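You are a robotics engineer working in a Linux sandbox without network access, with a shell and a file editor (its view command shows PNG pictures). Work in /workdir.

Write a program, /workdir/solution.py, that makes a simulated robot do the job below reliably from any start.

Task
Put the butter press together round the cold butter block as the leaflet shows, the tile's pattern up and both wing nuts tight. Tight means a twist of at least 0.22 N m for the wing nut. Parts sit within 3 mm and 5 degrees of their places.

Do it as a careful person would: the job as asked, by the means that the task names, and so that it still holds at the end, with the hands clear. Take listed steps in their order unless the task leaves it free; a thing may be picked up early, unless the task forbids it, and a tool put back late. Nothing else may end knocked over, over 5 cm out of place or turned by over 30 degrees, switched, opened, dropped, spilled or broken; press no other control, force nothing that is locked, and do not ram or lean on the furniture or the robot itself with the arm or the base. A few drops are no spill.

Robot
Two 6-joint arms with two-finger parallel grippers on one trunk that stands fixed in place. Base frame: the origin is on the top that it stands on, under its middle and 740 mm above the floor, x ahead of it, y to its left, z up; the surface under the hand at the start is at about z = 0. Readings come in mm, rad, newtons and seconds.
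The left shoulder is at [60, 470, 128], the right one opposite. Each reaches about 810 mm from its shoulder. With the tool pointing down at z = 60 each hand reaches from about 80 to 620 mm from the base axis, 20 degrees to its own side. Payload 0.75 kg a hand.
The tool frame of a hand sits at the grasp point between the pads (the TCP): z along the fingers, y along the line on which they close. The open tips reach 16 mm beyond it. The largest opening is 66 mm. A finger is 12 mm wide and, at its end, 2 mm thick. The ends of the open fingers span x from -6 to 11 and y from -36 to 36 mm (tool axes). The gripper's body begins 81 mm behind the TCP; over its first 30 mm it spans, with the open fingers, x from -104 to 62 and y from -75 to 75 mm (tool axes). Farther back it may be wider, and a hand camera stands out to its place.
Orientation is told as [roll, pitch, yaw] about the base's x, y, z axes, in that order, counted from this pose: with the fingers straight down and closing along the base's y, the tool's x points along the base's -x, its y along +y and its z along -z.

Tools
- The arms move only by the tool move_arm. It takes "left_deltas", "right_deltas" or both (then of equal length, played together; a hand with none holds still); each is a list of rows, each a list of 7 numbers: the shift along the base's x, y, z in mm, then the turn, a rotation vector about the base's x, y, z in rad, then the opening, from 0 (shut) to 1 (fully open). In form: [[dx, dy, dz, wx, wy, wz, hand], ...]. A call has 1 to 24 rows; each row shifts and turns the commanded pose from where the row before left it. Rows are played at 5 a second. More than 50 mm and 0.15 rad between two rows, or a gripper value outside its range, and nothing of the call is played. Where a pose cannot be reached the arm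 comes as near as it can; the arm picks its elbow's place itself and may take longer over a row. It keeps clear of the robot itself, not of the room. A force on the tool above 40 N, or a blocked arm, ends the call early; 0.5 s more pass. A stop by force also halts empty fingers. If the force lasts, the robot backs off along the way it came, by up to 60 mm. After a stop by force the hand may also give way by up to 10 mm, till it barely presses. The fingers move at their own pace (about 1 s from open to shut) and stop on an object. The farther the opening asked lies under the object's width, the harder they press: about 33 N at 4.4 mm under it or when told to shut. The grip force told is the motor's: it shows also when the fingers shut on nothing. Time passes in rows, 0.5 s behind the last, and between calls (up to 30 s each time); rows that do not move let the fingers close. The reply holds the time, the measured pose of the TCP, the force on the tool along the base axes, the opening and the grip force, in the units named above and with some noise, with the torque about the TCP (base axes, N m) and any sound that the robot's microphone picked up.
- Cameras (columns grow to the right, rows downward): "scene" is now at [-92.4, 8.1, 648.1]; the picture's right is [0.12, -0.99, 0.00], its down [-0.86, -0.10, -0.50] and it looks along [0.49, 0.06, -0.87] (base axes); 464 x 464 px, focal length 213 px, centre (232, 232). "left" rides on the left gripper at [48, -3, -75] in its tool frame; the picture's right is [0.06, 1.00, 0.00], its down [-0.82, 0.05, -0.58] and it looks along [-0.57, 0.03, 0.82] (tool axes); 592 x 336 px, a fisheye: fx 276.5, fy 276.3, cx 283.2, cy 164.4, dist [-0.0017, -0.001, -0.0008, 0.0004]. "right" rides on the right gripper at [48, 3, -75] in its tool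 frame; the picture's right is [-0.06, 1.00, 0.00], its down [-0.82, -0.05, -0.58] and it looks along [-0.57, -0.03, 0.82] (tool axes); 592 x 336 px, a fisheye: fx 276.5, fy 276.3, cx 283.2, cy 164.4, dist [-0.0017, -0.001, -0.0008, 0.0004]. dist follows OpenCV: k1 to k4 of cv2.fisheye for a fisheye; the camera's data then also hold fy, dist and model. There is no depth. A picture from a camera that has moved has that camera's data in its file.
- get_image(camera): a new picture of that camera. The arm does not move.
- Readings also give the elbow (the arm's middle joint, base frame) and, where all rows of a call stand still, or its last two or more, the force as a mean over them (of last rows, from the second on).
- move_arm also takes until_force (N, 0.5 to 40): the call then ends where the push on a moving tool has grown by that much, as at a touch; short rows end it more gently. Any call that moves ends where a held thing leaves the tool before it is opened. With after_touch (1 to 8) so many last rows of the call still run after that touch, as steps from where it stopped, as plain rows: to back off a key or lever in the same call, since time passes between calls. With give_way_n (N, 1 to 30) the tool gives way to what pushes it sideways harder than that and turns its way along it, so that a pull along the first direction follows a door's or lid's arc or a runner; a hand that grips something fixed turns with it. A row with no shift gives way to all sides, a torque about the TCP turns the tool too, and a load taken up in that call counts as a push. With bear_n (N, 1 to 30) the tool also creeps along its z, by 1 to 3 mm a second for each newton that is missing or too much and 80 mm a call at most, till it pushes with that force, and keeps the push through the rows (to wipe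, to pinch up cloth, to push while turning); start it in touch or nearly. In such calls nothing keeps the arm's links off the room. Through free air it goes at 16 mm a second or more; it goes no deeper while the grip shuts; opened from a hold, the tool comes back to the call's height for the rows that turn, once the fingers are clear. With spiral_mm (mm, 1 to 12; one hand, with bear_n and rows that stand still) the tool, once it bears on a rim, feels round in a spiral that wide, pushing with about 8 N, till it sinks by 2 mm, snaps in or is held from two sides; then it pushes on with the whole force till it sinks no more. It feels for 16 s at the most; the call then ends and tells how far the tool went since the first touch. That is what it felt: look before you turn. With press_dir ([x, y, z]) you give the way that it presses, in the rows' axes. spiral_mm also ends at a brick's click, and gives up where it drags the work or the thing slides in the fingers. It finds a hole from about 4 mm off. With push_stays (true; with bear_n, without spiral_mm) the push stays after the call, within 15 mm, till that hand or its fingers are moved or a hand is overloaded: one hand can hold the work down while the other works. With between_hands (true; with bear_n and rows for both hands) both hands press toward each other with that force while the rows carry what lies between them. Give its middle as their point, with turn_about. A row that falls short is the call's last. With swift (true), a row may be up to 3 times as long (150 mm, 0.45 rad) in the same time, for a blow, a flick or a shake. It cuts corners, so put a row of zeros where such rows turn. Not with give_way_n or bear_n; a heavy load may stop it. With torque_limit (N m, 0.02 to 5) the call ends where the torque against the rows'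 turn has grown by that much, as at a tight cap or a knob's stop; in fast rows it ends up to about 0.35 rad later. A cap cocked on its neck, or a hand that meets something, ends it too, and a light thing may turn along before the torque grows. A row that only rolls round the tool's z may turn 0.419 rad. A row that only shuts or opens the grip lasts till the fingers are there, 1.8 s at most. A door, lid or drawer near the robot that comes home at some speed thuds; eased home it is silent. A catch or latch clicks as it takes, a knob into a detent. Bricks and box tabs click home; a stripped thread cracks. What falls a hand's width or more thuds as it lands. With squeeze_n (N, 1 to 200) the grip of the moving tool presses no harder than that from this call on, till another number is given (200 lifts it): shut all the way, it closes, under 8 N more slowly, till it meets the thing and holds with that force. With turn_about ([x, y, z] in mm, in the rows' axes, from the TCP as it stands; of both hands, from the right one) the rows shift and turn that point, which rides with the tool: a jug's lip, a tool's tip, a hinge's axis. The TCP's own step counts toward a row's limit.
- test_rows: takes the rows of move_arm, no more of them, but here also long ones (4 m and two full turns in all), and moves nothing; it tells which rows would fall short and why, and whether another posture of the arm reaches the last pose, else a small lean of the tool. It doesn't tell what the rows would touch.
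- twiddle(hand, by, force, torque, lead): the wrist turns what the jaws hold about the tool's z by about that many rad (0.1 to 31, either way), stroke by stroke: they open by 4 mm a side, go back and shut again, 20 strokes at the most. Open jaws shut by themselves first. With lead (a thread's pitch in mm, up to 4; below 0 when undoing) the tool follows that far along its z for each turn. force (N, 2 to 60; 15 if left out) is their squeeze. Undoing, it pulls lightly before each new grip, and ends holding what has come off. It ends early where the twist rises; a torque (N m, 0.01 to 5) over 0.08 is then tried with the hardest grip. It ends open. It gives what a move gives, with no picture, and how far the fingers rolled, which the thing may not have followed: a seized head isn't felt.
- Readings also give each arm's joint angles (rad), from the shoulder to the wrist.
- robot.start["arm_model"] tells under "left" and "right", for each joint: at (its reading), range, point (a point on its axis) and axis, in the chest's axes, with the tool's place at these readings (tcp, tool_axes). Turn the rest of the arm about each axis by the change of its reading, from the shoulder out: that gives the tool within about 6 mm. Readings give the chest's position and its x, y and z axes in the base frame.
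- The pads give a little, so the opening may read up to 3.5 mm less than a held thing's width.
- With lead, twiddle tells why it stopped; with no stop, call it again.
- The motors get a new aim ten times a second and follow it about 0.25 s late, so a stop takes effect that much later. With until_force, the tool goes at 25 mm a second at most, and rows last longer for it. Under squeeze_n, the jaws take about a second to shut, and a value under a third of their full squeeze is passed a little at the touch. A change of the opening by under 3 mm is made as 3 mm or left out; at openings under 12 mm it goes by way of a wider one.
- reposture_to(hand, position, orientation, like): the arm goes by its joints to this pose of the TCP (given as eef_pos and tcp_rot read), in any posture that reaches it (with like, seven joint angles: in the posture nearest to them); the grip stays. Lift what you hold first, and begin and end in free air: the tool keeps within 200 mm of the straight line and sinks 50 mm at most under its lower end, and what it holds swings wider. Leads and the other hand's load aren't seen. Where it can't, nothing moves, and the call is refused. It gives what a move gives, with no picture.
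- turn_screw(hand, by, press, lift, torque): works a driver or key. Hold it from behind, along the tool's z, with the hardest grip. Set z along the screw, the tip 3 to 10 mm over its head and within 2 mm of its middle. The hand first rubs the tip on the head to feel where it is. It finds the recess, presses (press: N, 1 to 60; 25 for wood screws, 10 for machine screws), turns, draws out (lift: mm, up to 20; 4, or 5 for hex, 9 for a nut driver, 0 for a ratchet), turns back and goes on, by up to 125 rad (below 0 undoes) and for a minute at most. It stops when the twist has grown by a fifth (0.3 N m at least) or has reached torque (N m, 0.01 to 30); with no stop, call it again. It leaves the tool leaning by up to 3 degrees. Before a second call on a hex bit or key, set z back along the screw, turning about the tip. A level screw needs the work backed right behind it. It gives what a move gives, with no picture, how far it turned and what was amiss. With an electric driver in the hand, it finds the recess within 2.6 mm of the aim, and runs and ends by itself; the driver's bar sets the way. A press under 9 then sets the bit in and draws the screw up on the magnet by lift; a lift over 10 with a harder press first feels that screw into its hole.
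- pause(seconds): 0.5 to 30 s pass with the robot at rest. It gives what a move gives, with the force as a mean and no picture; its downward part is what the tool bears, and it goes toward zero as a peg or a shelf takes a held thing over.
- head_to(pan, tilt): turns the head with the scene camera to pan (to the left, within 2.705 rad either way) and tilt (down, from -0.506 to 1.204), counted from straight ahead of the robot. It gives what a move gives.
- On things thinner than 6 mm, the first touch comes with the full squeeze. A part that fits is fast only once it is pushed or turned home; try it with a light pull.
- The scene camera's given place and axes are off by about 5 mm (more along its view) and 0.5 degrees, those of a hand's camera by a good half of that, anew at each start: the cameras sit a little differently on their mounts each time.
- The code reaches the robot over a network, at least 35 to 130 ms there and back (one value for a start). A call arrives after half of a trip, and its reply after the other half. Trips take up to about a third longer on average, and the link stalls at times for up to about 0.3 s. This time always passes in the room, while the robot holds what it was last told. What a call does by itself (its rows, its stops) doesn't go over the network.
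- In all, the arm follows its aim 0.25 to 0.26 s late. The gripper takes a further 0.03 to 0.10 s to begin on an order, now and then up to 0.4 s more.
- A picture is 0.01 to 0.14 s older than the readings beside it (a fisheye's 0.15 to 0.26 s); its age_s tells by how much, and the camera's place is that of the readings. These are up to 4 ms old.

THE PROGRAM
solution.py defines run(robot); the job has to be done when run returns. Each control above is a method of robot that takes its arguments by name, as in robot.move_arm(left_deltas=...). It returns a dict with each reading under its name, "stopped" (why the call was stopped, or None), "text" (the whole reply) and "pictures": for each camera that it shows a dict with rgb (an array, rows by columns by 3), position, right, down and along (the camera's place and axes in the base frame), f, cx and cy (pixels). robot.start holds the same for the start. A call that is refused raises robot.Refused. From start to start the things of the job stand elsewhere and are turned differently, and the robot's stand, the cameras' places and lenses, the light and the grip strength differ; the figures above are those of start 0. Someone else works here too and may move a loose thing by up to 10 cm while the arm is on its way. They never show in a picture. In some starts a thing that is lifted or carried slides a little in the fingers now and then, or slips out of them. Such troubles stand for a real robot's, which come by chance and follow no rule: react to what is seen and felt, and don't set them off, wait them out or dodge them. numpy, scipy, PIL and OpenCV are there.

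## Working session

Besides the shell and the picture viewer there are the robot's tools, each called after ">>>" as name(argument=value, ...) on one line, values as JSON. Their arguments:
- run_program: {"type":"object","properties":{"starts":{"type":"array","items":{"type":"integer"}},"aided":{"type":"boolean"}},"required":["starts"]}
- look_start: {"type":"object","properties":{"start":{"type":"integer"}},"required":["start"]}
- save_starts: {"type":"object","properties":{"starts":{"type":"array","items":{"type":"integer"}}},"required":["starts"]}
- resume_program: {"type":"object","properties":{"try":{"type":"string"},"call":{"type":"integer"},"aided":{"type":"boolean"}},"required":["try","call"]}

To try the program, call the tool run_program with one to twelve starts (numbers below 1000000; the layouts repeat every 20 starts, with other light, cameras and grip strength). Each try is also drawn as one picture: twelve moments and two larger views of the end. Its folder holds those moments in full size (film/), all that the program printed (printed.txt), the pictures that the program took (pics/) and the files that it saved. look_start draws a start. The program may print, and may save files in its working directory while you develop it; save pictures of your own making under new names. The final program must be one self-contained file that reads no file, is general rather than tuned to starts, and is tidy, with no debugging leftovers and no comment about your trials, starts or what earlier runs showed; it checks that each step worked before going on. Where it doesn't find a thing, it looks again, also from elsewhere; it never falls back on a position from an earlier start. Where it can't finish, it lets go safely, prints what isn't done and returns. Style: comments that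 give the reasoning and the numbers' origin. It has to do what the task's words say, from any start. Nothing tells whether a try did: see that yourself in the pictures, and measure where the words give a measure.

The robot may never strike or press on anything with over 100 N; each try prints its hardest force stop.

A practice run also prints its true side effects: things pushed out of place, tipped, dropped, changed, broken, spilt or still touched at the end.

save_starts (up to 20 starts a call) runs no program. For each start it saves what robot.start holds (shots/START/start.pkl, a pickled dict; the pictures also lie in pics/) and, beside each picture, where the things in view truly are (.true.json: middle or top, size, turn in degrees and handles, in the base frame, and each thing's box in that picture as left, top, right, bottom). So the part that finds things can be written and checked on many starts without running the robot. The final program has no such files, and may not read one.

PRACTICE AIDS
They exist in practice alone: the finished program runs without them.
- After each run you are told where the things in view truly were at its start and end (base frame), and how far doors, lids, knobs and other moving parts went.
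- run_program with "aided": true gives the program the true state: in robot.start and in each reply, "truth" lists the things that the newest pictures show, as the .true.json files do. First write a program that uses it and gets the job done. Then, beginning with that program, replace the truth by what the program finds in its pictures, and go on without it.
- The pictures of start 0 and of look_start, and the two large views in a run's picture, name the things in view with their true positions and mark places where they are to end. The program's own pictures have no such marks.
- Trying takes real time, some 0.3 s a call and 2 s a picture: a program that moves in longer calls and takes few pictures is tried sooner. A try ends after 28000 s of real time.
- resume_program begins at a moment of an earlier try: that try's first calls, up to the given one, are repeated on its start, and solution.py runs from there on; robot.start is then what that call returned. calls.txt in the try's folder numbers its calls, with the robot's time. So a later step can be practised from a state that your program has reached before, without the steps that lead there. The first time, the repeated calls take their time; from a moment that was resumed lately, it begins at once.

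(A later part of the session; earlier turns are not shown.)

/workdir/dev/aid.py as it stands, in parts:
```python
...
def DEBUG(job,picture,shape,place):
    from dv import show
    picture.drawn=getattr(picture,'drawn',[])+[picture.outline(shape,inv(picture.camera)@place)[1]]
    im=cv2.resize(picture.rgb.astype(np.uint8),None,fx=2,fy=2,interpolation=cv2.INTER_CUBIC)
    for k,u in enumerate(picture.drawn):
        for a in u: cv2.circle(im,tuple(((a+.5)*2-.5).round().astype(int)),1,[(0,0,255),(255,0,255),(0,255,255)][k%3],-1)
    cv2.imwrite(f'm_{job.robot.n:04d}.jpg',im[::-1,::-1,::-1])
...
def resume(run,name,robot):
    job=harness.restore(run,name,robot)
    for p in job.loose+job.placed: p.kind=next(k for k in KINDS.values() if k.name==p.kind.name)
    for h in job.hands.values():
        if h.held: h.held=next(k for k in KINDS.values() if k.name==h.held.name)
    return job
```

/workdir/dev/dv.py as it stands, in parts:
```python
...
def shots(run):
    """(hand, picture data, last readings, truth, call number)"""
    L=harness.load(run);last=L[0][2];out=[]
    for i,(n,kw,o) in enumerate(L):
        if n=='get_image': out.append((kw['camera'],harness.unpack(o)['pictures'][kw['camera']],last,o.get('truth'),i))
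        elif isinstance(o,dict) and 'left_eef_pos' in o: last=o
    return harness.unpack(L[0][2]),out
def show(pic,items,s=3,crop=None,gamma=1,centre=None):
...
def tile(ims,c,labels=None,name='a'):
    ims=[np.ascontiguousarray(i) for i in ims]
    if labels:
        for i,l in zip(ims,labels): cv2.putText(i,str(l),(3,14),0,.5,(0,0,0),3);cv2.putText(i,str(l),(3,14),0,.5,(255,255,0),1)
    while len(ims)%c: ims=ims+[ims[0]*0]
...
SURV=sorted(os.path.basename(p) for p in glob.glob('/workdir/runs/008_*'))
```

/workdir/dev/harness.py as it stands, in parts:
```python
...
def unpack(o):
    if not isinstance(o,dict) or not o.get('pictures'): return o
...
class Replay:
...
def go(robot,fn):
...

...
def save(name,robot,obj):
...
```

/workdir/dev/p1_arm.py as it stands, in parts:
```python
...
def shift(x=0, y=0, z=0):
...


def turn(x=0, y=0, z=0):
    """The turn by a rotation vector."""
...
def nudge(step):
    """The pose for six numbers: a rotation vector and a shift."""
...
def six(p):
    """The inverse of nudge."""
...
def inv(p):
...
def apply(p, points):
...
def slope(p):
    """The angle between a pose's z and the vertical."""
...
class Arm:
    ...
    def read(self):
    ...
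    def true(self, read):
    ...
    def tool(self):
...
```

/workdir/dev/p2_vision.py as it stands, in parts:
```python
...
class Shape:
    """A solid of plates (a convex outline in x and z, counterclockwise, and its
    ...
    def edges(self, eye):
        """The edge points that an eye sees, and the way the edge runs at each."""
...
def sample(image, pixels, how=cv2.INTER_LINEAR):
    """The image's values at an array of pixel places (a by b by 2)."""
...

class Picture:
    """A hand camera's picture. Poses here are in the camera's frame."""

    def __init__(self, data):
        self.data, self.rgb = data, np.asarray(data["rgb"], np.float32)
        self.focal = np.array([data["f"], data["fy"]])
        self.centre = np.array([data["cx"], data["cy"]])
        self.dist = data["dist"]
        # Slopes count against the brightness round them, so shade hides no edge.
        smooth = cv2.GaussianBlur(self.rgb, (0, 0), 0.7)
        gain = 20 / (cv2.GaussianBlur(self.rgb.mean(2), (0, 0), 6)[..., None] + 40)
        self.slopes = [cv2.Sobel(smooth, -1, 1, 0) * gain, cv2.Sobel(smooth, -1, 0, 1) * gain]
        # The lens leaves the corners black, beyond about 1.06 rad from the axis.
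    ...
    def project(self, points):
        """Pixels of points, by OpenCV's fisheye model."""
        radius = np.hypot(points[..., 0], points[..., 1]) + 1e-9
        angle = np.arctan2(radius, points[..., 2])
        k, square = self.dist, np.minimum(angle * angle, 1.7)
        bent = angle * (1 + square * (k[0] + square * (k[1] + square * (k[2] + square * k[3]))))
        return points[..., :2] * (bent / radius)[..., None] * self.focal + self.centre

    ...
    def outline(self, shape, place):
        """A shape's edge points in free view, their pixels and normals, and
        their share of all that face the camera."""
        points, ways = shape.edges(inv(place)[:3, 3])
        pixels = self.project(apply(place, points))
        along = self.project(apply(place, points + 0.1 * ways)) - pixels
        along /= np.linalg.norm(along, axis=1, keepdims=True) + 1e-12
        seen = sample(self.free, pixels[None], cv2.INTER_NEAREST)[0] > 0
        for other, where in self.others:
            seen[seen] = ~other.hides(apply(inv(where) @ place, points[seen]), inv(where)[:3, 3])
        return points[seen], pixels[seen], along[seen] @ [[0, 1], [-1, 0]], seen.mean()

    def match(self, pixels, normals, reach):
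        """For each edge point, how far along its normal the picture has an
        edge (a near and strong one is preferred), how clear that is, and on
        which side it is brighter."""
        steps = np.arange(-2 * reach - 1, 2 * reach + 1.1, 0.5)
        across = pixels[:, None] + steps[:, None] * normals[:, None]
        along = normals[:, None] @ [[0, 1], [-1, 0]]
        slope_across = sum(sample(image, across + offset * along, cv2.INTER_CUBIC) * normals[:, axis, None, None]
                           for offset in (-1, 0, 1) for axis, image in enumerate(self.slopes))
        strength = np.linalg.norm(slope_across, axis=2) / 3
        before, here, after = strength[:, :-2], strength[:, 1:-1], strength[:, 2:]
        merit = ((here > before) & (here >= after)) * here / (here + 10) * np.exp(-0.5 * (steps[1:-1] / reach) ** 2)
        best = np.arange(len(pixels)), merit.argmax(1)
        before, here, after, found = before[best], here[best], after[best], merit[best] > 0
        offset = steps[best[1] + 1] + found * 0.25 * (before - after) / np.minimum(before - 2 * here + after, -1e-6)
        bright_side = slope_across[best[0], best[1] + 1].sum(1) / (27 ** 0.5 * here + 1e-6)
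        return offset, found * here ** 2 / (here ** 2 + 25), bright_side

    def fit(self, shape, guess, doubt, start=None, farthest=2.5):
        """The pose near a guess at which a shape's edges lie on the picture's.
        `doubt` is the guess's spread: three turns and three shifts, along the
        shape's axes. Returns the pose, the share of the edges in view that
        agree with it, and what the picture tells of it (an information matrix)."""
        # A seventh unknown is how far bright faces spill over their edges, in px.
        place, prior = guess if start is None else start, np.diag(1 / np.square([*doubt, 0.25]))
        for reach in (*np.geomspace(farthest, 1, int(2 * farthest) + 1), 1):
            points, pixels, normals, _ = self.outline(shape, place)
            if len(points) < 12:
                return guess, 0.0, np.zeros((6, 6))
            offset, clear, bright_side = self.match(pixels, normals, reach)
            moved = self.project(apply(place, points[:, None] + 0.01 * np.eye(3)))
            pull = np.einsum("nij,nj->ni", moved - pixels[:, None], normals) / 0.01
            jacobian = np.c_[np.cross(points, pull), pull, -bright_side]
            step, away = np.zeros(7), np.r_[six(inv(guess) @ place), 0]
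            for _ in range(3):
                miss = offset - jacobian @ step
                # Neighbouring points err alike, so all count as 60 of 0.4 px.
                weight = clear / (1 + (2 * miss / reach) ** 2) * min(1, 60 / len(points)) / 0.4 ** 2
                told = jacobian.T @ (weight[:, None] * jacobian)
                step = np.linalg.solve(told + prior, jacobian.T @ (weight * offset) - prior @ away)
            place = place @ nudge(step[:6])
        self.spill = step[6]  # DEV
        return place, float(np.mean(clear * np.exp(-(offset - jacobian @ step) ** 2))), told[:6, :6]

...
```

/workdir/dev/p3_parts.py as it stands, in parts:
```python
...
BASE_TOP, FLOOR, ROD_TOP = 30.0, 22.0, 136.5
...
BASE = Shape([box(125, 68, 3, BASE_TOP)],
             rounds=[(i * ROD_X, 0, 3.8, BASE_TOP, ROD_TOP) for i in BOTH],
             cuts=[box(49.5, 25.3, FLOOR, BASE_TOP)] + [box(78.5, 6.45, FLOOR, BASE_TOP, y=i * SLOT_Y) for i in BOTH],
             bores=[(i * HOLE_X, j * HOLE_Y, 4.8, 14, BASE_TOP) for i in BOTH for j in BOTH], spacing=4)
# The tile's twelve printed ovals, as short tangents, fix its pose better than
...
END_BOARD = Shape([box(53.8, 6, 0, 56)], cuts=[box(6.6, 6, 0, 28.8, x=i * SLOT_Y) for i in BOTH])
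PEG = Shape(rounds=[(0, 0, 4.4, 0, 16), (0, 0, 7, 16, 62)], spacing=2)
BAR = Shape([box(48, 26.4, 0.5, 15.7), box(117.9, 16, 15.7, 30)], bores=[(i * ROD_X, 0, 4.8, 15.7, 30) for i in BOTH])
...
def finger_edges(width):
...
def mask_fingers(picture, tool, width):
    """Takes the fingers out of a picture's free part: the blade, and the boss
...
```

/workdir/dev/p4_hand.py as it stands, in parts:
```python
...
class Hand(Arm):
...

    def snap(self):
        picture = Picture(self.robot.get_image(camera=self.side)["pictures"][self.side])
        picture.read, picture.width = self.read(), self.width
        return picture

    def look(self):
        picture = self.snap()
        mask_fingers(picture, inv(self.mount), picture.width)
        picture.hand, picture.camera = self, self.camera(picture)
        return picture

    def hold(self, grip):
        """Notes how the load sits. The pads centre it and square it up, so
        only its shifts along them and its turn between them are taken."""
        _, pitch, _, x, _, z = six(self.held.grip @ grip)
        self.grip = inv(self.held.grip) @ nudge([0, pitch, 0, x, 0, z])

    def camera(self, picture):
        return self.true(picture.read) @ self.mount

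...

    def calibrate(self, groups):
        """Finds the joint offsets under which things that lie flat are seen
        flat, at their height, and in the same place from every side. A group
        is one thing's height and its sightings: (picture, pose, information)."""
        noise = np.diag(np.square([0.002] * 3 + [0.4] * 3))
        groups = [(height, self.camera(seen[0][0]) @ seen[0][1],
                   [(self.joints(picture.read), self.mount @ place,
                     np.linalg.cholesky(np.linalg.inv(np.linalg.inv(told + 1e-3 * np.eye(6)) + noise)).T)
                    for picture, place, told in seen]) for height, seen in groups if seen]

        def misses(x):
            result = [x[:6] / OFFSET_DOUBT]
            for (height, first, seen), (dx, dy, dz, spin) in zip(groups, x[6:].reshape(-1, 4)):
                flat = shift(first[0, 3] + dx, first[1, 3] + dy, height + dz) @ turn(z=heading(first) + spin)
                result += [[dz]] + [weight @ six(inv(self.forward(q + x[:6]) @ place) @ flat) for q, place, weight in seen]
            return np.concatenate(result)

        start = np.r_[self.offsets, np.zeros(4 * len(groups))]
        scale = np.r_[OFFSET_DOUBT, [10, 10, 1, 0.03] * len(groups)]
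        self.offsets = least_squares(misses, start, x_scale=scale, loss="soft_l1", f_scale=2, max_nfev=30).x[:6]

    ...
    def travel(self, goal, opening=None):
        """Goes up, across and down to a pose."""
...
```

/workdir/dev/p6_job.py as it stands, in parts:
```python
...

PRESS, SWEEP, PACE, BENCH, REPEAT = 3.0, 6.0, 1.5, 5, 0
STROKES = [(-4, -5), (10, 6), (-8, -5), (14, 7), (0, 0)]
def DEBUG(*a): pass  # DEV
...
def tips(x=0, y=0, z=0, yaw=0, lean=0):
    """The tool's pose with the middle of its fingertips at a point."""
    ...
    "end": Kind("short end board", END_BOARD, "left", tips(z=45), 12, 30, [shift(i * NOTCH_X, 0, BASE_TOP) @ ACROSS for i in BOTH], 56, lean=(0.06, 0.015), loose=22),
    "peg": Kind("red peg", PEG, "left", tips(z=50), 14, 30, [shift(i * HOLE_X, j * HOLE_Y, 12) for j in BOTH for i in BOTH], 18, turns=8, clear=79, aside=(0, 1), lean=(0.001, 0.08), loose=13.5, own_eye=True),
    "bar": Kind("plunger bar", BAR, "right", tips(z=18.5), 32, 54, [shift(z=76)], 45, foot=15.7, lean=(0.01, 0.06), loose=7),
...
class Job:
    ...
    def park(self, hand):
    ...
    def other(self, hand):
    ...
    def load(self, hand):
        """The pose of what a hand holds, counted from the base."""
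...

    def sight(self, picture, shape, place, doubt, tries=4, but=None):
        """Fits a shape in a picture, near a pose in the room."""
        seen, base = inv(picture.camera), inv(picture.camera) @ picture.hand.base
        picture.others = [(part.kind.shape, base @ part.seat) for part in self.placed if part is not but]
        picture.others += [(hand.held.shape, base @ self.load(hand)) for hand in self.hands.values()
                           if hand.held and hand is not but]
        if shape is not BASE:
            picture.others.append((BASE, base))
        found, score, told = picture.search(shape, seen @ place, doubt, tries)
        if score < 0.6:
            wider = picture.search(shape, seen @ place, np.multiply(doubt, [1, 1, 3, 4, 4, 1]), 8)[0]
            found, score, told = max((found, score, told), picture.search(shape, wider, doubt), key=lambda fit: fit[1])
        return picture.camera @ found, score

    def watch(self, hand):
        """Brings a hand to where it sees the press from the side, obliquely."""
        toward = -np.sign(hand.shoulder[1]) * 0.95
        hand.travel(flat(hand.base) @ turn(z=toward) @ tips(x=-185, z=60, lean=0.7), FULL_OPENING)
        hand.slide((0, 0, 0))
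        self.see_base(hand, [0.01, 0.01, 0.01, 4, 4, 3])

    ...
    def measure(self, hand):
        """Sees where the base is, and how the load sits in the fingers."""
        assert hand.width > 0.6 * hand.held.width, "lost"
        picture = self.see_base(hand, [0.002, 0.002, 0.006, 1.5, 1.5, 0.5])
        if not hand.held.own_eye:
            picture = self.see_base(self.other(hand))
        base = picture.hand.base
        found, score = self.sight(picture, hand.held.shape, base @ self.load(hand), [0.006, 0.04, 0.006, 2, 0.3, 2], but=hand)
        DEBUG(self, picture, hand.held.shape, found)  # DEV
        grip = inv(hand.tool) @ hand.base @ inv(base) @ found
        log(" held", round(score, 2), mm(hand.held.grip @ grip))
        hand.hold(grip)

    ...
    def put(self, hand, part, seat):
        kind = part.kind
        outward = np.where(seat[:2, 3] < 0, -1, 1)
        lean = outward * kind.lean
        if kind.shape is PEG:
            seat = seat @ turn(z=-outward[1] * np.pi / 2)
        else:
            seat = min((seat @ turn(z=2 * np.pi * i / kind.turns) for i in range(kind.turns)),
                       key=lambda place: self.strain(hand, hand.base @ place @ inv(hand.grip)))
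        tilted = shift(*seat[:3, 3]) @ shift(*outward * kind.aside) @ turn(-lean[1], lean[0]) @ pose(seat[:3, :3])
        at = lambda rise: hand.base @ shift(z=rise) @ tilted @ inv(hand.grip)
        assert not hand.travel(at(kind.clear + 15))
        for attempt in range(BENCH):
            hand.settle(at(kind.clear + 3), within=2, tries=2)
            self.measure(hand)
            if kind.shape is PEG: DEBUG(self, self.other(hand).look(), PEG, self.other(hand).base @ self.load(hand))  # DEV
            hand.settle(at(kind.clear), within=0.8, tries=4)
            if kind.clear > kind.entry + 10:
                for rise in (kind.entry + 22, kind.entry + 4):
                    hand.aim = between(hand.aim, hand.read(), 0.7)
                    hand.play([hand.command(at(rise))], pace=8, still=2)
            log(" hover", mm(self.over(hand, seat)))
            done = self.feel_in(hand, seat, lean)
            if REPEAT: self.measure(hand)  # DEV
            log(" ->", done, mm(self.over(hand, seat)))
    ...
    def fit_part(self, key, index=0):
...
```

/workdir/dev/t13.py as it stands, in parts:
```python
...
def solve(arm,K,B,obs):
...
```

```bash
cd /workdir
python3 - <<'E'
s=open('dev/p3_parts.py').read()
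s=s.replace("PEG = Shape(rounds=[(0, 0, 4.4, 0, 16), (0, 0, 7, 16, 62)], spacing=2)","PEG = Shape(rounds=[(0, 0, 4.6, 0, 18), (0, 0, 6.9, 18, 61.7)], spacing=1.5)").replace("4.8, 14, BASE_TOP","4.8, 12, BASE_TOP")
open('dev/p3_parts.py','w').write(s)
s=open('dev/p6_job.py').read()
s=s.replace("tips(z=50)","tips(x=2.5, z=38)").replace("clear=79, aside=(0, 1), lean=(0.001, 0.08), loose=13.5, own_eye=True","clear=79, aside=(-1, 1.5), lean=(0.05, 0.06), loose=11")
s=s.replace("seat = seat @ turn(z=-outward[1] * np.pi / 2)","seat = seat @ turn(z=outward[1] * np.pi / 2)").replace("18, turns=8,","18, turns=2,")
s=s.replace("            if kind.shape is PEG: DEBUG(self, self.other(hand).look(), PEG, self.other(hand).base @ self.load(hand))  # DEV\n","")
s=s.replace("[0.006, 0.04, 0.006, 2, 0.3, 2], but=hand","[0.006, 0.06, 0.006, 3, 0.3, 2], but=hand")
s=s.replace("PRESS, SWEEP, PACE, BENCH, REPEAT = 3.0,","PRESS, SWEEP, PACE, BENCH, REPEAT = 2.0,")
open('dev/p6_job.py','w').write(s)
E
cat > solution.py <<'E'
import sys; sys.path.insert(0,'/workdir/dev')
from aid import *
def main(robot):
    job=resume('023_start17','end',robot);R,L=job.hands['right'],job.hands['left']
    p6_job.BENCH=4;p6_job.REPEAT=1
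    for i in (0,1,2,3): job.fit_part('peg',i)
    job.park(R);job.watch(L)
    p6_job.REPEAT=0
    job.fit_part('bar',0)
    harness.save('bar',robot,job)
    print('done')
def run(robot): harness.go(robot,main)
E
```

```text
(no output)
```

>>> resume_program(try="023_start17", call=280)

```text
start 17: the program ran to its end; ended at 1005 s after 293 calls; force stops 0; side effects: none; picture: runs/025_start17/film.png
truly, at the start (base frame, mm): butter press base middle [340.0, 10.0, 68.0], turned 167.0 degrees; pattern tile middle [145.0, -294.0, 10.0], turned 1.0 degrees; cold butter block middle [149.0, -202.0, 17.0], turned 146.0 degrees; long side board middle [254.0, 360.0, 40.0], turned -109.0 degrees; short end board middle [382.0, 351.0, 36.0], turned -109.0 degrees; spacer collar middle [481.0, -198.0, 14.0], turned 157.0 degrees; long side board middle [309.0, 342.0, 40.0], turned -109.0 degrees; short end board middle [353.0, 228.0, 36.0], turned -109.0 degrees; red peg middle [464.0, 357.0, 39.0], turned 71.0 degrees; red peg middle [453.0, 323.0, 39.0], turned 71.0 degrees; red peg middle [441.0, 289.0, 39.0], turned 71.0 degrees; red peg middle [430.0, 255.0, 39.0], turned 71.0 degrees; plunger bar middle [316.0, -312.0, 23.0], turned 92.0 degrees; wing nut middle [466.0, -251.0, 17.0], turned 140.0 degrees; wing nut middle [519.0, -385.0, 9.0], turned -39.0 degrees; green parts board middle [339.0, 300.0, 12.0], turned -109.0 degrees
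truly, at the end (base frame, mm): butter press base middle [240.0, -8.0, 68.0], turned 170.0 degrees; long side board middle [246.0, 26.0, 54.0], turned -10.0 degrees; short end board middle [185.0, 2.0, 58.0], turned -100.0 degrees; spacer collar middle [481.0, -198.0, 14.0], turned 157.0 degrees; long side board middle [234.0, -41.0, 54.0], turned -10.0 degrees; short end board middle [295.0, -18.0, 58.0], turned -100.0 degrees; red peg middle [204.0, -50.0, 43.0], turned -89.0 degrees; red peg middle [287.0, 98.0, 7.0], turned 164.0 degrees; red peg middle [220.0, 44.0, 43.0], turned -88.0 degrees; red peg middle [275.0, 34.0, 43.0], turned -86.0 degrees; plunger bar middle [238.0, -8.0, 91.0], turned -10.0 degrees; green parts board middle [336.0, 301.0, 12.0], turned -108.0 degrees; green parts board middle [370.0, -322.0, 4.0], turned -90.0 degrees; butter press leaflet middle [640.0, -34.0, 133.0], turned -92.0 degrees
802s real {'move': 729, 'get_': 52} | done
```

```bash
cd /workdir && grep -v -E '^ (far|near|shut|base)' runs/025_start17/out.txt | cut -c1-130 | sed 's/  */ /g' | head -75
```

```text
== peg 0 call 0
 held 0.7 [-0.1 17.3 -0. 0.3 0.1 1. ]
 hover [46.9 57.4 4. -0.1 1. 24.1]
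 press [48.9 56.4 3.9 0.1 0.9 19.4] [ 1.2 -10.1 1.7]
 19.7 10.7
 held 0.52 [-3. 5.3 0. 0.5 -0.5 0.7]
 -> True [ 4.6 -20.3 4.5 1.4 -0.3 5.1]
 held 0.72 [ -0.6 -17.3 0. 1.8 0.1 1.3]
 hover [55.4 57.5 2.2 0.3 2.1 21.9]
 press [57.4 54.6 2.1 -0.1 1.9 19.9] [ 0.7 -6. 0.5]
 20.4 11.3 d3.3
 held 0.57 [ 2.2 -10.7 0. 1.1 -0.1 -0.5]
 -> True [ 5.5 -9.1 11.5 1. 0.5 1.5]
 placed 0.85 [ 9.6 -10.2 -0. -0.4 -0.2 -0.4]
 placed 0.76 [-6.8 8.1 -0. 2.2 -1.1 1.8]
== peg 1 call 48
 held 0.68 [-0.6 38.5 -0. 2.2 -0. -0.6]
 hover [-63.1 85.6 -5.4 0.6 -4.3 6.2]
 press [-63.1 85.6 -5.4 0.7 -4.2 6. ] [ 2.2 -11.1 3.1]
 
 held 0.5 [ 1.1 274.1 -0.2 2.6 -0.8 -3.7]
 -> True [-15.8 256.2 -4.9 1.6 -2.1 1.6]
 held 0.47 [ 0.6 64.6 -0. 25.1 0.3 -11.4]
 hover [-40.8 46.5 -2.8 1.3 0.2 31.9]
 press [-39.8 44.5 -0.8 1.4 0.4 31.9] [ 3.8 -8.7 5.3]
 32.5 32.1 32.5 33.2 31.5 32.1 30.9 32.2 31.4 32.5 32.2 32.3 30.3 31.4 30.0 31.5 31.2 32.4 31.3 32.1
 held 0.56 [ 0.1 201.9 -0. 37.2 0.2 -14.2]
 -> False [ 20.7 116.8 2.3 11.4 8.7 30. ]
 held 0.41 [ -0.1 240.8 -0. 59.7 -0.7 -16.9]
 hover [-46.3 52.1 0.3 1.6 -0. 25. ]
 press [-47.3 52. 0.1 1.5 -0.1 24.9] [-0.6 0. 4.6]
 24.4 24.5 25.9 28.4 28.0 28.2 28.0 27.7 27.9 27.8 27.5 28.0 27.9 27.7 27.7 27.3 27.2 27.8 27.7 27.6
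 held 0.53 [ -0.5 362.7 0. 72.4 1. -17.5]
 -> False [ -1.9 110.9 0.8 13.2 4.5 29.9]
 held 0.44 [ 1.5 163.9 -0.1 92.1 0.3 -25.1]
 hover [-48.1 49.2 1.3 4.2 -0.9 26.9]
 press [-52.3 54. 2.8 1.9 -0.8 26.5] [ 0.2 -0.7 3.4]
 23.1 23.7 25.3 26.9 19.9 d17.0 7.6
 held 0.62 [ -3.7 141. 0.3 125.5 -0.9 -25.3]
 -> True [-11.2 -11.1 0.8 28.6 -4.9 14.4]
 placed 0.0 [-0. 0. -0. 0. 0. 0.]
 placed 0.62 [ 0.7 -39.3 -0.3 -1.4 9.2 -5.1]
== peg 2 call 165
 held 0.72 [ -1.6 -23.1 -0. 3.1 0.1 1.9]
 hover [-51.8 62.6 -3.8 1.2 -1.7 23.7]
 press [-51.7 62.7 -3.9 1.6 -1.5 19.1] [0.1 0. 7.3]
 17.1 13.7 11.4 8.7
 held 0.0 [ -0. -23.1 -0. 3.1 0. 1.9]
 -> True [ 3.6 2. -3.8 4.5 -0.3 8.4]
 held 0.67 [-2. 58.3 -0. -0.8 -0.1 2.2]
 hover [-50.9 56.2 -5.2 3. -2.8 22.4]
 press [-51. 56.1 -4.2 2.2 -2.9 19.4] [ 1.5 -1.3 10. ]
 18.8 14.9 11.5 9.4
 held 0.0 [ 0. 58.3 -0. -0.8 0. 2.2]
 -> True [-0.7 -8.7 -6.8 5.4 -0.2 9.4]
 placed 0.9 [ 8.4 -5.9 0. -0.5 0.7 -0.4]
 placed 0.0 [-0. -0. 0. -0. -0. 0.]
== peg 3 call 212
 held 0.67 [ -0.7 -22.1 -0. 4.8 0.1 0.6]
 hover [47.6 57.9 -0.9 2.2 -0.1 24. ]
 press [46.6 59.9 -0. 1.9 -0.3 18.2] [ 0.7 -1.2 2.7]
 10.9
 held 0.0 [ -0. -22.1 0. 4.8 -0. 0.6]
 -> True [ 3.6 4.2 -10. 2.1 -0.1 9.7]
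 held 0.71 [ 0.1 53.5 0. 1. -0.1 0.7]
 hover [49.6 62. 1.7 1.7 0.5 21.7]
 press [48.6 66. 1.4 1.3 0.6 16.7] [ 0.7 -2.2 3.1]
 10.4
 held 0.0 [ 0. 53.5 0. 1. -0. 0.7]
 -> True [ 5.4 -5.9 0.5 3.2 0.8 10. ]
 placed 0.9 [ 0.4 -14.8 -0. -1.1 -0.4 2. ]
 placed 0.0 [ 0. 0. -0. -0. -0. 0.]
== bar 0 call 259
 held 0.7 [ 7.7 -6. -7.7 3. 0. 5.7]
 hover [-58.9 8.9 0.5 -0.4 0.2 51.1]
```

```bash
cd /workdir
cp -r dev dev_old1 && python3 - <<'E'
s=open('dev/p2_vision.py').read()
a=s.index('    def fit(self');
s=s[:a].rstrip()+'''


def fit(pictures, shape, guess, doubt, start=None, farthest=2.5):
    """The pose near a guess at which a shape's edges lie on the pictures'.
    `doubt` is the guess's spread: three turns and three shifts, along the
    shape's axes and about its middle."""
    # A seventh unknown is how far bright faces spill over their edges, in px.
    place, prior = guess if start is None else start, np.diag(1 / np.square([*doubt, 0.25]))
    middle = shift(*shape.middle)
    for reach in (*np.geomspace(farthest, 1, int(2 * farthest) + 1), 1):
        rows, shares = [], []
        for picture in pictures:
            points, pixels, normals, share = picture.outline(shape, place)
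            shares.append(share)
            if len(points) >= 12:
                offset, clear, bright_side = picture.match(pixels, normals, reach)
                moved = picture.project(apply(place, points[:, None] + 0.01 * np.eye(3)))
                pull = np.einsum("nij,nj->ni", moved - pixels[:, None], normals) / 0.01
                # Neighbouring points err alike, so all count as 60 of 0.4 px.
                worth = np.full(len(points), min(1, 60 / len(points)) / 0.4 ** 2)
                rows.append(np.c_[offset, clear, worth, np.cross(points - shape.middle, pull), pull, -bright_side])
        if not rows:
            return Fit(guess, 0.0, 0.0, np.zeros((6, 6)))
        (offset, clear, worth), jacobian = np.vstack(rows)[:, :3].T, np.vstack(rows)[:, 3:]
        step, away = np.zeros(7), np.r_[six(inv(guess @ middle) @ place @ middle), 0]
        for _ in range(3):
            weight = worth * clear / (1 + (2 * (offset - jacobian @ step) / reach) ** 2)
            told = jacobian.T @ (weight[:, None] * jacobian)
            step = np.linalg.solve(told + prior, jacobian.T @ (weight * offset) - prior @ away)
        place = place @ middle @ nudge(step[:6]) @ inv(middle)
    return Fit(place, float(np.mean(clear * np.exp(-(offset - jacobian @ step) ** 2))), max(shares), told[:6, :6])


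def lattice(pictures, shape, guess, doubt, size=20000, tries=4):
    """Tries a lattice of poses out to twice the doubt. Returns the best few
    that differ, as (merit, pose), and the lattice's pitch in px."""
    views = []
    for picture in pictures:
        points, pixels, normals, _ = picture.outline(shape, guess)
        if len(points) >= 12:
            every = slice(None, None, len(points) * len(pictures) // 120 + 1)
            views.append((picture, points[every] - shape.middle, pixels[every], normals[every]))
    if not views:
        return [(0.0, guess)], 1.5
    middle = guess @ shift(*shape.middle)
    # How the points move across their edges with each of the six freedoms;
    # the lattice runs along the mixes of these that move them most.
    moves = np.vstack([np.transpose([np.sum((picture.project(apply(middle @ nudge(step), points)) - pixels) * normals, 1)
                                     for step in 0.01 * np.diag(doubt)]) / 0.01
                       for picture, points, pixels, normals in views])
    _, sizes, mixes = np.linalg.svd(moves / np.sqrt(len(moves)), full_matrices=False)
    pitch = 1.5
    while np.prod(2 * np.rint(2 * sizes / pitch) + 1) > size:
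        pitch *= 1.05
    grid = np.meshgrid(*[np.arange(-n, n + 1) * 2 / (n + 0.5) for n in np.rint(2 * sizes / pitch)])
    steps = np.stack(grid, -1).reshape(-1, 6) @ mixes * doubt
    spun = Rotation.from_rotvec(steps[:, :3]).as_matrix()
    merit = 0
    for picture, points, _, normals in views:
        where = picture.project(apply(middle, points @ spun.transpose(0, 2, 1) + steps[:, None, 3:]))
        strength = np.linalg.norm(sum(sample(image, where) * normals[:, axis, None]
                                      for axis, image in enumerate(picture.blurred(pitch / 2))), axis=2)
        free = sample(picture.free, where, cv2.INTER_NEAREST)
        merit = merit + np.where(free, strength / (strength + 12 / pitch), 0.2).sum(1) / len(moves)
    found = []
    for _ in range(min(tries, len(merit))):
        best = merit.argmax()
        found.append((merit[best], middle @ nudge(steps[best]) @ shift(*-shape.middle)))
        merit[np.abs((steps - steps[best]) / doubt @ moves.T).mean(1) < 2.0] = 0
    return found, pitch


def search(pictures, shape, guess, doubt, tries=4, size=20000):
    """As fit, for a guess too rough for it."""
    starts, pitch = lattice(pictures, shape, guess, doubt, size, tries)
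    return best_of(fit(pictures, shape, guess, doubt, start, pitch + 1) for _, start in starts)


def best_of(fits):
    return max(fits, key=lambda found: found.score)
'''
s=s.replace('''class Picture:
    """A hand camera's picture. Poses here are in the camera's frame."""

    def __init__(self, data):
''','''# A fit's pose; the share of the edges in view that agree with it; the share
# of the edges that are in view; and what it tells, as an information matrix.
Fit = namedtuple("Fit", "place score share told")


class Picture:
    """A hand camera's picture, and where the camera was."""

    def __init__(self, data, camera=np.eye(4)):
        self.camera, self.blurs = camera, {}
''')
s=s.replace('''        radius = np.hypot(points[..., 0], points[..., 1]) + 1e-9
''','''        points = apply(inv(self.camera), points)
        radius = np.hypot(points[..., 0], points[..., 1]) + 1e-9
''')
s=s.replace("shape.edges(inv(place)[:3, 3])","shape.edges((inv(place) @ self.camera)[:3, 3])").replace("points[seen]), inv(where)[:3, 3])","points[seen]), (inv(where) @ self.camera)[:3, 3])")
s=s.replace('''    def match(self''','''    def blurred(self, width):
        width = round(4 * width) / 4
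        if width not in self.blurs:
            self.blurs[width] = [cv2.GaussianBlur(image, (0, 0), width) for image in self.slopes]
        return self.blurs[width]

    def match(self''')
open('dev/p2_vision.py','w').write(s)
s=open('dev/p1_arm.py').read()
s="from collections import namedtuple\n\n"+s
open('dev/p1_arm.py','w').write(s)
E
python3 - <<'E'
import sys; sys.path.insert(0,'/workdir/dev')
from dv import *
st,S=shots('003_start2') if os.path.exists('/workdir/runs/003_start2/log.pkl') else (None,None)
print(S is not None)
st,S=shots('008_start21')
print([(s[0],s[4]) for s in S]); 
for t in st['truth']:
    if t['name'] in('wing nut','spacer collar'): print(t)
for r in SURV:
    st=harness.unpack(harness.load(r)[0][2]); T={}
    _,S=shots(r)
    for s in S:
        for t in s[3] or []:
            if t['name'] in('wing nut','spacer collar'): T[(t['name'][0],*np.round(t['centre']).astype(int).tolist())]=round(t.get('tilt',0))
    print(r,T)
E
```

```text
False
[('right', 3), ('right', 5), ('right', 7), ('right', 9), ('right', 11), ('right', 13), ('right', 15), ('right', 17), ('left', 20), ('left', 22), ('left', 24), ('left', 26), ('left', 28), ('left', 30), ('left', 32)]
{'name': 'spacer collar', 'centre': [424.0, -348.0, 14.0], 'size': [26.0, 25.0, 12.0], 'yaw': -94.0, 'tilt': 0, 'foot_top_z': [8.0, 20.0]}
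{'name': 'wing nut', 'centre': [418.0, -109.0, 9.0], 'size': [44.0, 18.0, 25.0], 'yaw': 47.0, 'tilt': 90, 'foot_top_z': [-7.0, 24.0]}
{'name': 'wing nut', 'centre': [391.0, -399.0, 17.0], 'size': [44.0, 18.0, 25.0], 'yaw': -141.0, 'tilt': 90, 'foot_top_z': [8.0, 26.0]}
008_start21 {('s', 466, -355, 11): 30, ('s', 424, -348, 14): 0, ('w', 418, -109, 9): 90, ('w', 391, -399, 17): 90}
008_start25 {('s', 474, -283, 14): 0, ('s', 488, -86, 11): 32, ('w', 290, -138, 17): 90, ('w', 504, -357, 9): 90}
008_start26 {('s', 470, -188, 14): 0, ('s', 496, -343, 10): 23, ('w', 395, -331, 17): 90, ('w', 408, -226, 17): 90}
008_start27 {('s', 391, -303, 14): 0, ('s', 497, -209, 14): 0, ('w', 460, -294, 17): 90, ('w', 406, -261, 17): 90}
008_start29 {('s', 459, -205, 14): 0, ('s', 498, -458, 11): 31, ('w', 445, -442, 17): 90, ('w', 526, -405, 8): 117}
008_start30 {('s', 463, -246, 11): 27, ('s', 407, -216, 14): 0, ('w', 427, -342, 21): 0, ('w', 420, -432, 17): 90}
008_start33 {('s', 444, -456, 14): 0, ('s', 499, -438, 11): 29, ('w', 498, -347, 9): 90, ('w', 428, -377, 17): 90}
008_start35 {('s', 451, -190, 13): 40, ('s', 491, -460, 11): 32, ('w', 453, -359, 21): 0, ('w', 485, -305, 17): 90}
008_start36 {('s', 461, -200, 14): 0, ('s', 499, -265, 14): 0, ('w', 542, -330, 9): 90, ('w', 496, -467, 8): 121}
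008_start38 {('s', 504, -193, 14): 0, ('s', 450, -171, 14): 0, ('w', 301, -84, 9): 90, ('w', 553, -253, 9): 90}
```

```bash
cd /workdir && python3 - <<'E'
s=open('dev/p4_hand.py').read()
a=s.index('    def snap(');b=s.index('    def hold(')
s=s[:a]+'''    def snap(self):
        picture = Picture(self.robot.get_image(camera=self.side)["pictures"][self.side], self.tool @ self.mount)
        picture.hand, picture.read, picture.width = self, self.read(), self.width
        return picture

    def look(self):
        picture = self.snap()
        mask_fingers(picture, self.tool, picture.width)
        return picture

'''+s[b:]
a=s.index('    def camera(');b=s.index('    def calibrate(')
s=s[:a]+'''    def update(self, pictures):
        """Tells pictures anew where they were taken from."""
        for picture in pictures:
            picture.camera = self.true(picture.read) @ self.mount

    def find_mount(self, pictures):
        """Finds where the camera sits from the open fingers in its pictures.
        In the mean of several, only the fingers stay sharp."""
        mean = Picture(dict(pictures[0].data, rgb=np.mean([p.rgb for p in pictures], 0)), self.mount)
        found = search([mean], finger_edges(pictures[0].width), np.eye(4), [0.005] * 3 + [3] * 3)
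        if found.score > 0.6:
            self.mount = inv(found.place) @ self.mount
        self.update(pictures)
        for picture in pictures:
            mask_fingers(picture, self.true(picture.read), picture.width)

'''+s[b:]
open('dev/p4_hand.py','w').write(s)
s=open('dev/p6_job.py').read()
a=s.index('    def sight(');b=s.index('    def watch(')
s=s[:a]+'''    def sight(self, picture, shape, place, doubt, tries=4, but=None):
        """Fits a shape in a picture, near a pose in the room."""
        base = picture.hand.base
        picture.others = [(part.kind.shape, base @ part.seat) for part in self.placed if part is not but]
        picture.others += [(hand.held.shape, base @ self.load(hand)) for hand in self.hands.values()
                           if hand.held and hand is not but]
        if shape is not BASE:
            picture.others.append((BASE, base))
        found = search([picture], shape, place, doubt, tries)
        if found.score < 0.6:
            wider = search([picture], shape, place, np.multiply(doubt, [1, 1, 3, 4, 4, 1]), 8).place
            found = best_of([found, search([picture], shape, wider, doubt)])
        return found.place, found.score

'''+s[b:]
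open('dev/p6_job.py','w').write(s)
s=open('dev/aid.py').read()
s=s.replace("picture.outline(shape,inv(picture.camera)@place)","picture.outline(shape,place)")
open('dev/aid.py','w').write(s)
E
cat > solution.py <<'E'
import sys; sys.path.insert(0,'/workdir/dev')
from aid import *
def main(robot):
    job=resume('025_start17','bar',robot);R,L=job.hands['right'],job.hands['left']
    for name,c in (('n0',(464,-249,17)),('n1',(519,-385,9)),('c0',(481,-198,14)),('c1',(520,-307,10))):
        out=np.arctan2(c[1]+470,c[0]-60)
        for a in (-.8,0,.8):
            R.travel(shift(*c)@turn(z=out+a)@tips(x=0,z=55),66);p=R.look()
    for t in robot.last.get('truth',[]): print(t)
    harness.save('seen',robot,job)
    print('done')
def run(robot): harness.go(robot,main)
E
```

```text
(no output)
```

>>> resume_program(try="025_start17", call=573, aided=true)

```text
start 17: the program ran to its end; ended at 1056 s after 24 calls; force stops 0; side effects: none; picture: runs/026_start17/film.png
truly, at the start (base frame, mm): butter press base middle [340.0, 10.0, 68.0], turned 167.0 degrees; pattern tile middle [145.0, -294.0, 10.0], turned 1.0 degrees; cold butter block middle [149.0, -202.0, 17.0], turned 146.0 degrees; long side board middle [254.0, 360.0, 40.0], turned -109.0 degrees; short end board middle [382.0, 351.0, 36.0], turned -109.0 degrees; spacer collar middle [481.0, -198.0, 14.0], turned 157.0 degrees; long side board middle [309.0, 342.0, 40.0], turned -109.0 degrees; short end board middle [353.0, 228.0, 36.0], turned -109.0 degrees; red peg middle [464.0, 357.0, 39.0], turned 71.0 degrees; red peg middle [453.0, 323.0, 39.0], turned 71.0 degrees; red peg middle [441.0, 289.0, 39.0], turned 71.0 degrees; red peg middle [430.0, 255.0, 39.0], turned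 71.0 degrees; plunger bar middle [316.0, -312.0, 23.0], turned 92.0 degrees; wing nut middle [466.0, -251.0, 17.0], turned 140.0 degrees; wing nut middle [519.0, -385.0, 9.0], turned -39.0 degrees; green parts board middle [339.0, 300.0, 12.0], turned -109.0 degrees
truly, at the end (base frame, mm): butter press base middle [239.0, -8.0, 68.0], turned 170.0 degrees; long side board middle [246.0, 26.0, 54.0], turned -10.0 degrees; short end board middle [185.0, 1.0, 58.0], turned -100.0 degrees; spacer collar middle [481.0, -198.0, 14.0], turned 157.0 degrees; long side board middle [234.0, -41.0, 54.0], turned -10.0 degrees; short end board middle [295.0, -18.0, 58.0], turned -100.0 degrees; spacer collar middle [520.0, -307.0, 10.0], turned -142.0 degrees; red peg middle [204.0, -50.0, 43.0], turned -89.0 degrees; red peg middle [265.0, 122.0, 7.0], turned 161.0 degrees; red peg middle [219.0, 54.0, 61.0], turned -89.0 degrees; red peg middle [268.0, 41.0, 61.0], turned -89.0 degrees; plunger bar middle [240.0, -9.0, 91.0], turned -10.0 degrees; wing nut middle [466.0, -251.0, 17.0], turned 140.0 degrees; wing nut middle [519.0, -385.0, 9.0], turned -39.0 degrees; green parts board middle [370.0, -322.0, 4.0], turned -90.0 degrees; green parts board middle [327.0, 304.0, 12.0], turned -108.0 degrees
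45s real {'move': 37, 'get_': 8} | done
```

```bash
cd /workdir && grep -E 'nut|collar|CHECK' runs/026_start17/out.txt | cut -c1-200; cat > dev/t28.py <<'E'
from dv import *
st,S=shots('026_start17')
tile([cv2.resize(s[1]['rgb'][::-1,::-1][150:310,220:400],None,fx=2,fy=2,interpolation=cv2.INTER_CUBIC) for s in S[0::3]+S[1::3]+S[2::3]],4)
E
python3 dev/t28.py
```

```text
{'name': 'spacer collar', 'centre': [481.0, -198.0, 14.0], 'size': [26.0, 25.0, 12.0], 'yaw': 157.0, 'tilt': 0, 'foot_top_z': [8.0, 20.0]}
{'name': 'spacer collar', 'centre': [520.0, -307.0, 10.0], 'size': [26.0, 25.0, 12.0], 'yaw': -142.0, 'tilt': 22, 'foot_top_z': [-2.0, 23.0]}
{'name': 'wing nut', 'centre': [466.0, -251.0, 17.0], 'size': [44.0, 18.0, 25.0], 'yaw': 140.0, 'tilt': 90, 'foot_top_z': [8.0, 26.0]}
{'name': 'wing nut', 'centre': [519.0, -385.0, 9.0], 'size': [44.0, 18.0, 25.0], 'yaw': -39.0, 'tilt': 90, 'foot_top_z': [-7.0, 24.0]}
CHECKPOINT seen call 24
```

View /workdir/v/a.png

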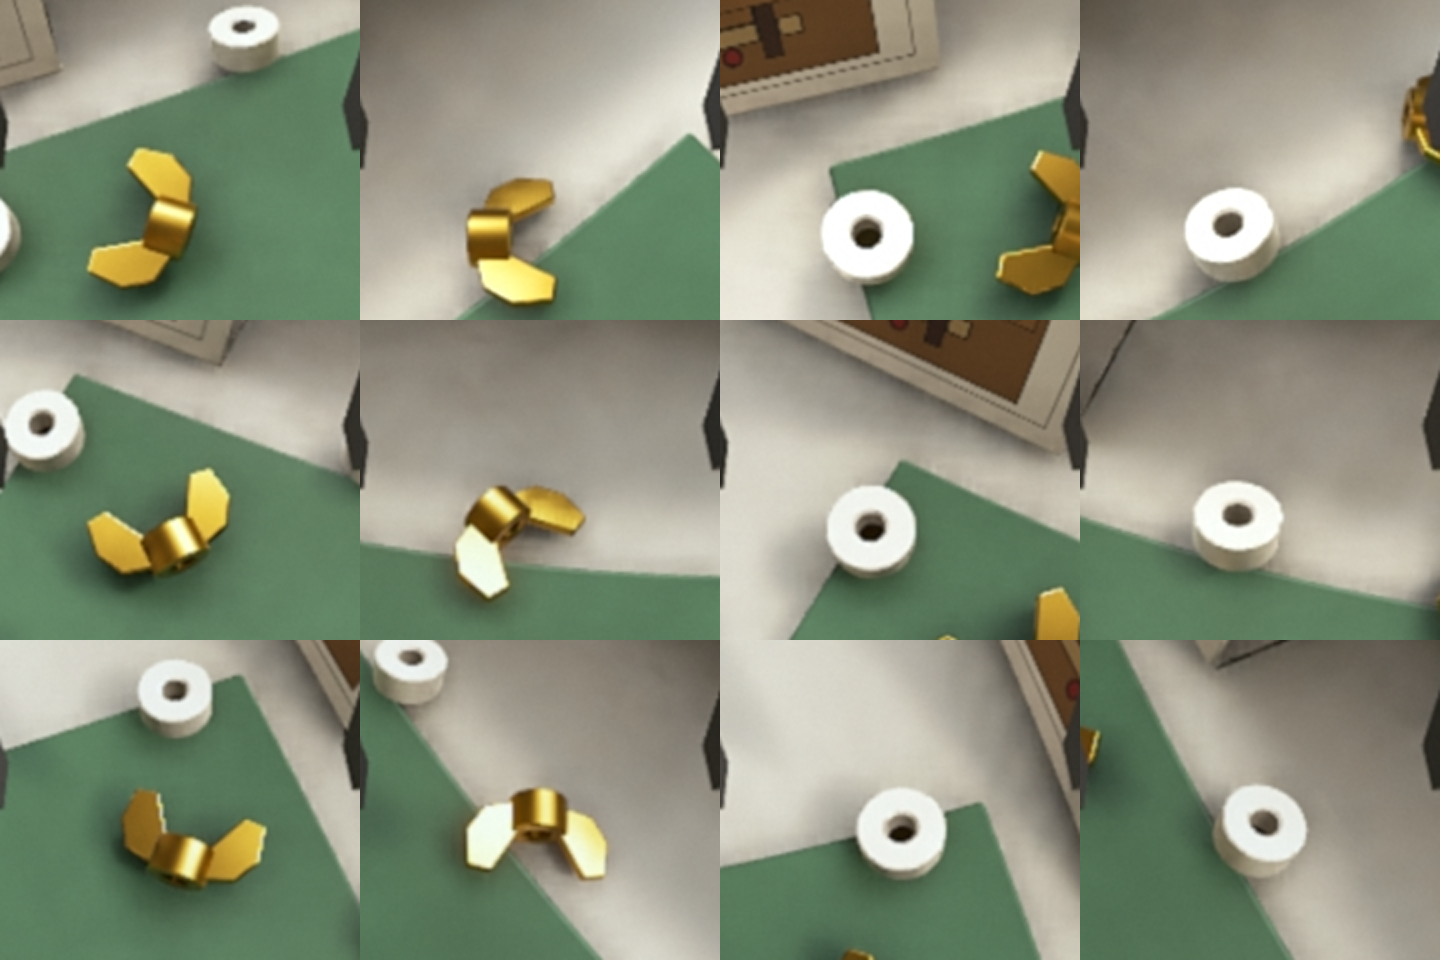

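```bash
cd /workdir && cat >> dev/p2_vision.py <<'E'


def orient(pictures, shape, middle, turns, doubt, tries=5):
    """As search, for a thing that may lie in any of several ways."""
    starts = [(*found[0], pitch) for found, pitch in (
        lattice(pictures, shape, shift(*middle) @ way @ shift(*-shape.middle), doubt, 1500, 1) for way in turns)]
    starts.sort(key=lambda start: -start[0])
    return best_of(search(pictures, shape, place, np.multiply(doubt, [1, 1, 1, 0.5, 0.5, 0.5]), 2, 3000)
                   for _, place, _ in starts[:tries])
E
cat > dev/t29.py <<'E'
from dv import *
from aid import *
rp=harness.Replay('026_start17');job=resume('025_start17','bar',rp);R,L=job.hands['right'],job.hands['left']
st,S=shots('026_start17')
def pic(s):
    h,d,last,_,_=s;H=job.hands[h];H.reply=last
    p=Picture(d,H.tool@H.mount);mask_fingers(p,H.tool,H.width);return p
P=[pic(s) for s in S]
ring=lambda n,span=2*np.pi:[turn(z=a) for a in np.arange(n)*span/n]
NT=ring(6,np.pi)+[r@turn(x=t)@turn(z=ro) for r in ring(16) for t,ro in ((1.57,0),(1.57,.35),(1.57,-.35),(2.05,0))]
CT=[np.eye(4)]+[r@turn(x=.5) for r in ring(8)]
if __name__=='__main__':
  ims=[];res=[]
  for k,(sh,T,c) in enumerate(((NUT,NT,(464,-249,17)),(NUT,NT,(519,-385,9)),(COLLAR,CT,(481,-198,14)),(COLLAR,CT,(520,-307,10)))):
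    t=time.time();pp=P[3*k:3*k+3]
    f=orient([pp[0],pp[2]],sh,np.add(c,(2,-2,1)),T,[.12,.12,.12*(sh is NUT)+1e-3,4,4,4]);t=time.time()-t
    g=fit(pp,sh,f.place,[.1,.1,.1,2,2,2]);res.append(g.place)
    print(round(t,1),round(f.score,2),round(g.score,2),apply(g.place,sh.middle),'tilt',np.degrees(slope(g.place)).round(),'roll',np.degrees(np.arcsin(g.place[2,0])).round(),[round(fit([p],sh,g.place,[.1,.1,.1,2,2,2]).score,2) for p in pp])
    ims+=[show(p,[(sh,g.place)],4,(300,260)) for p in pp]
  pickle.dump(res,open('/workdir/v/small.pkl','wb'))
  tile(ims[0::3]+ims[1::3]+ims[2::3],4)
E
python3 dev/t29.py
```

```text
1.5 0.7 0.7 [ 466.97 -240.89   16.1 ] tilt 89.0 roll -2.0 [0.76, 0.72, 0.68]
1.4 0.68 0.68 [ 521.77 -374.68    8.12] tilt 90.0 roll -16.0 [0.71, 0.69, 0.71]
0.4 0.75 0.74 [ 481.35 -187.57   12.69] tilt 8.0 roll -7.0 [0.89, 0.81, 0.85]
0.4 0.82 0.82 [ 521.87 -296.04    9.17] tilt 21.0 roll 21.0 [0.86, 0.86, 0.84]
```

View /workdir/v/a.png

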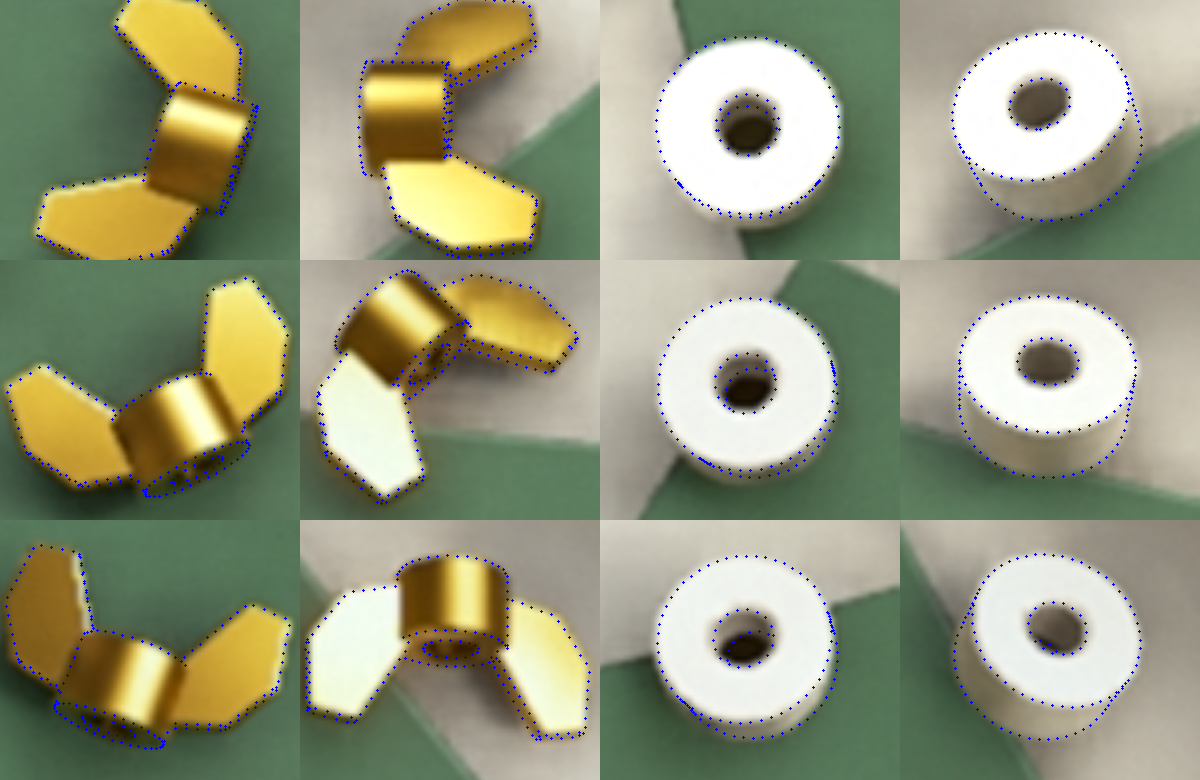

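```bash
cd /workdir && python3 - <<'E'
import json,glob
names=set()
for s in range(20):
    T={}
    for f in glob.glob(f'shots/{s}/pics/*.true.json'):
        d=json.load(open(f)); d=d if isinstance(d,list) else d.get('things',d)
        for t in d: T[(t['name'],tuple(t['centre']))]=t;names.add(t['name'])
    o=[]
    for (n,c),t in sorted(T.items()):
        if 'leaflet' in n or 'green' in n: o.append(f"{n.split()[-1][0]}{[int(a) for a in c]} {[int(a) for a in t['size']]} {int(t['yaw'])}".replace(', ',','))
    print(s,' | '.join(o))
print(names)
E
```

```text
0 
1 
2 
3 
4 
5 
6 
7 
8 b[332,372,12] [260,280,24] -91
9 
10 
11 
12 
13 
14 
15 
16 
17 b[339,300,12] [260,280,24] -109
18 
19 
{'short end board', 'spacer collar', 'plunger bar', 'red peg', 'pattern tile', 'long side board', 'cold butter block', 'butter press base', 'wing nut', 'green parts board'}
```

```bash
cd /workdir && cat > dev/t30.py <<'E'
from dv import *
for r in SURV+['026_start17']:
    T={}
    for n,kw,o in harness.load(r):
        if isinstance(o,dict):
            for t in o.get('truth') or []: T[(t['name'],round(t['centre'][1]/200))]=t
    print(r[-2:],' | '.join(f"{n.split()[-1][0]}{[int(a) for a in t['centre']]} {[int(a) for a in t['size']]} {int(t['yaw'])}".replace(', ',',') for (n,c),t in sorted(T.items()) if 'leaflet' in n or 'green' in n))
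ims=[cv2.imread(f'/workdir/shots/{s}/pics/000_scene.png')[90:350,30:440,::-1] for s in (0,1,3,5,7,9,12,14,18)]
tile([cv2.resize(i,None,fx=1.2,fy=1.2,interpolation=cv2.INTER_CUBIC) for i in ims],3)
E
python3 dev/t30.py; ls shots/0/pics
```

```text
21 l[589,-4,133] [420,193,265] -93 | b[320,-272,4] [260,280,8] -90 | b[299,347,12] [260,280,24] -96
25 b[360,364,12] [260,280,24] -89
26 b[347,-306,4] [260,280,8] -91 | b[347,275,12] [260,280,24] -97
27 
29 b[370,-322,4] [260,280,8] -90 | b[362,317,12] [260,280,24] -92
30 b[327,-325,4] [260,280,8] -79 | b[345,295,12] [260,280,24] -76
33 
35 
36 b[376,-319,4] [260,280,8] -92 | b[345,287,12] [260,280,24] -101
38 
17 l[640,-34,133] [420,193,265] -92 | b[370,-322,4] [260,280,8] -90 | b[327,304,12] [260,280,24] -108
000_left.json
000_left.png
000_left.true.json
000_right.json
000_right.png
000_right.true.json
000_scene.json
000_scene.png
000_scene.true.json
```

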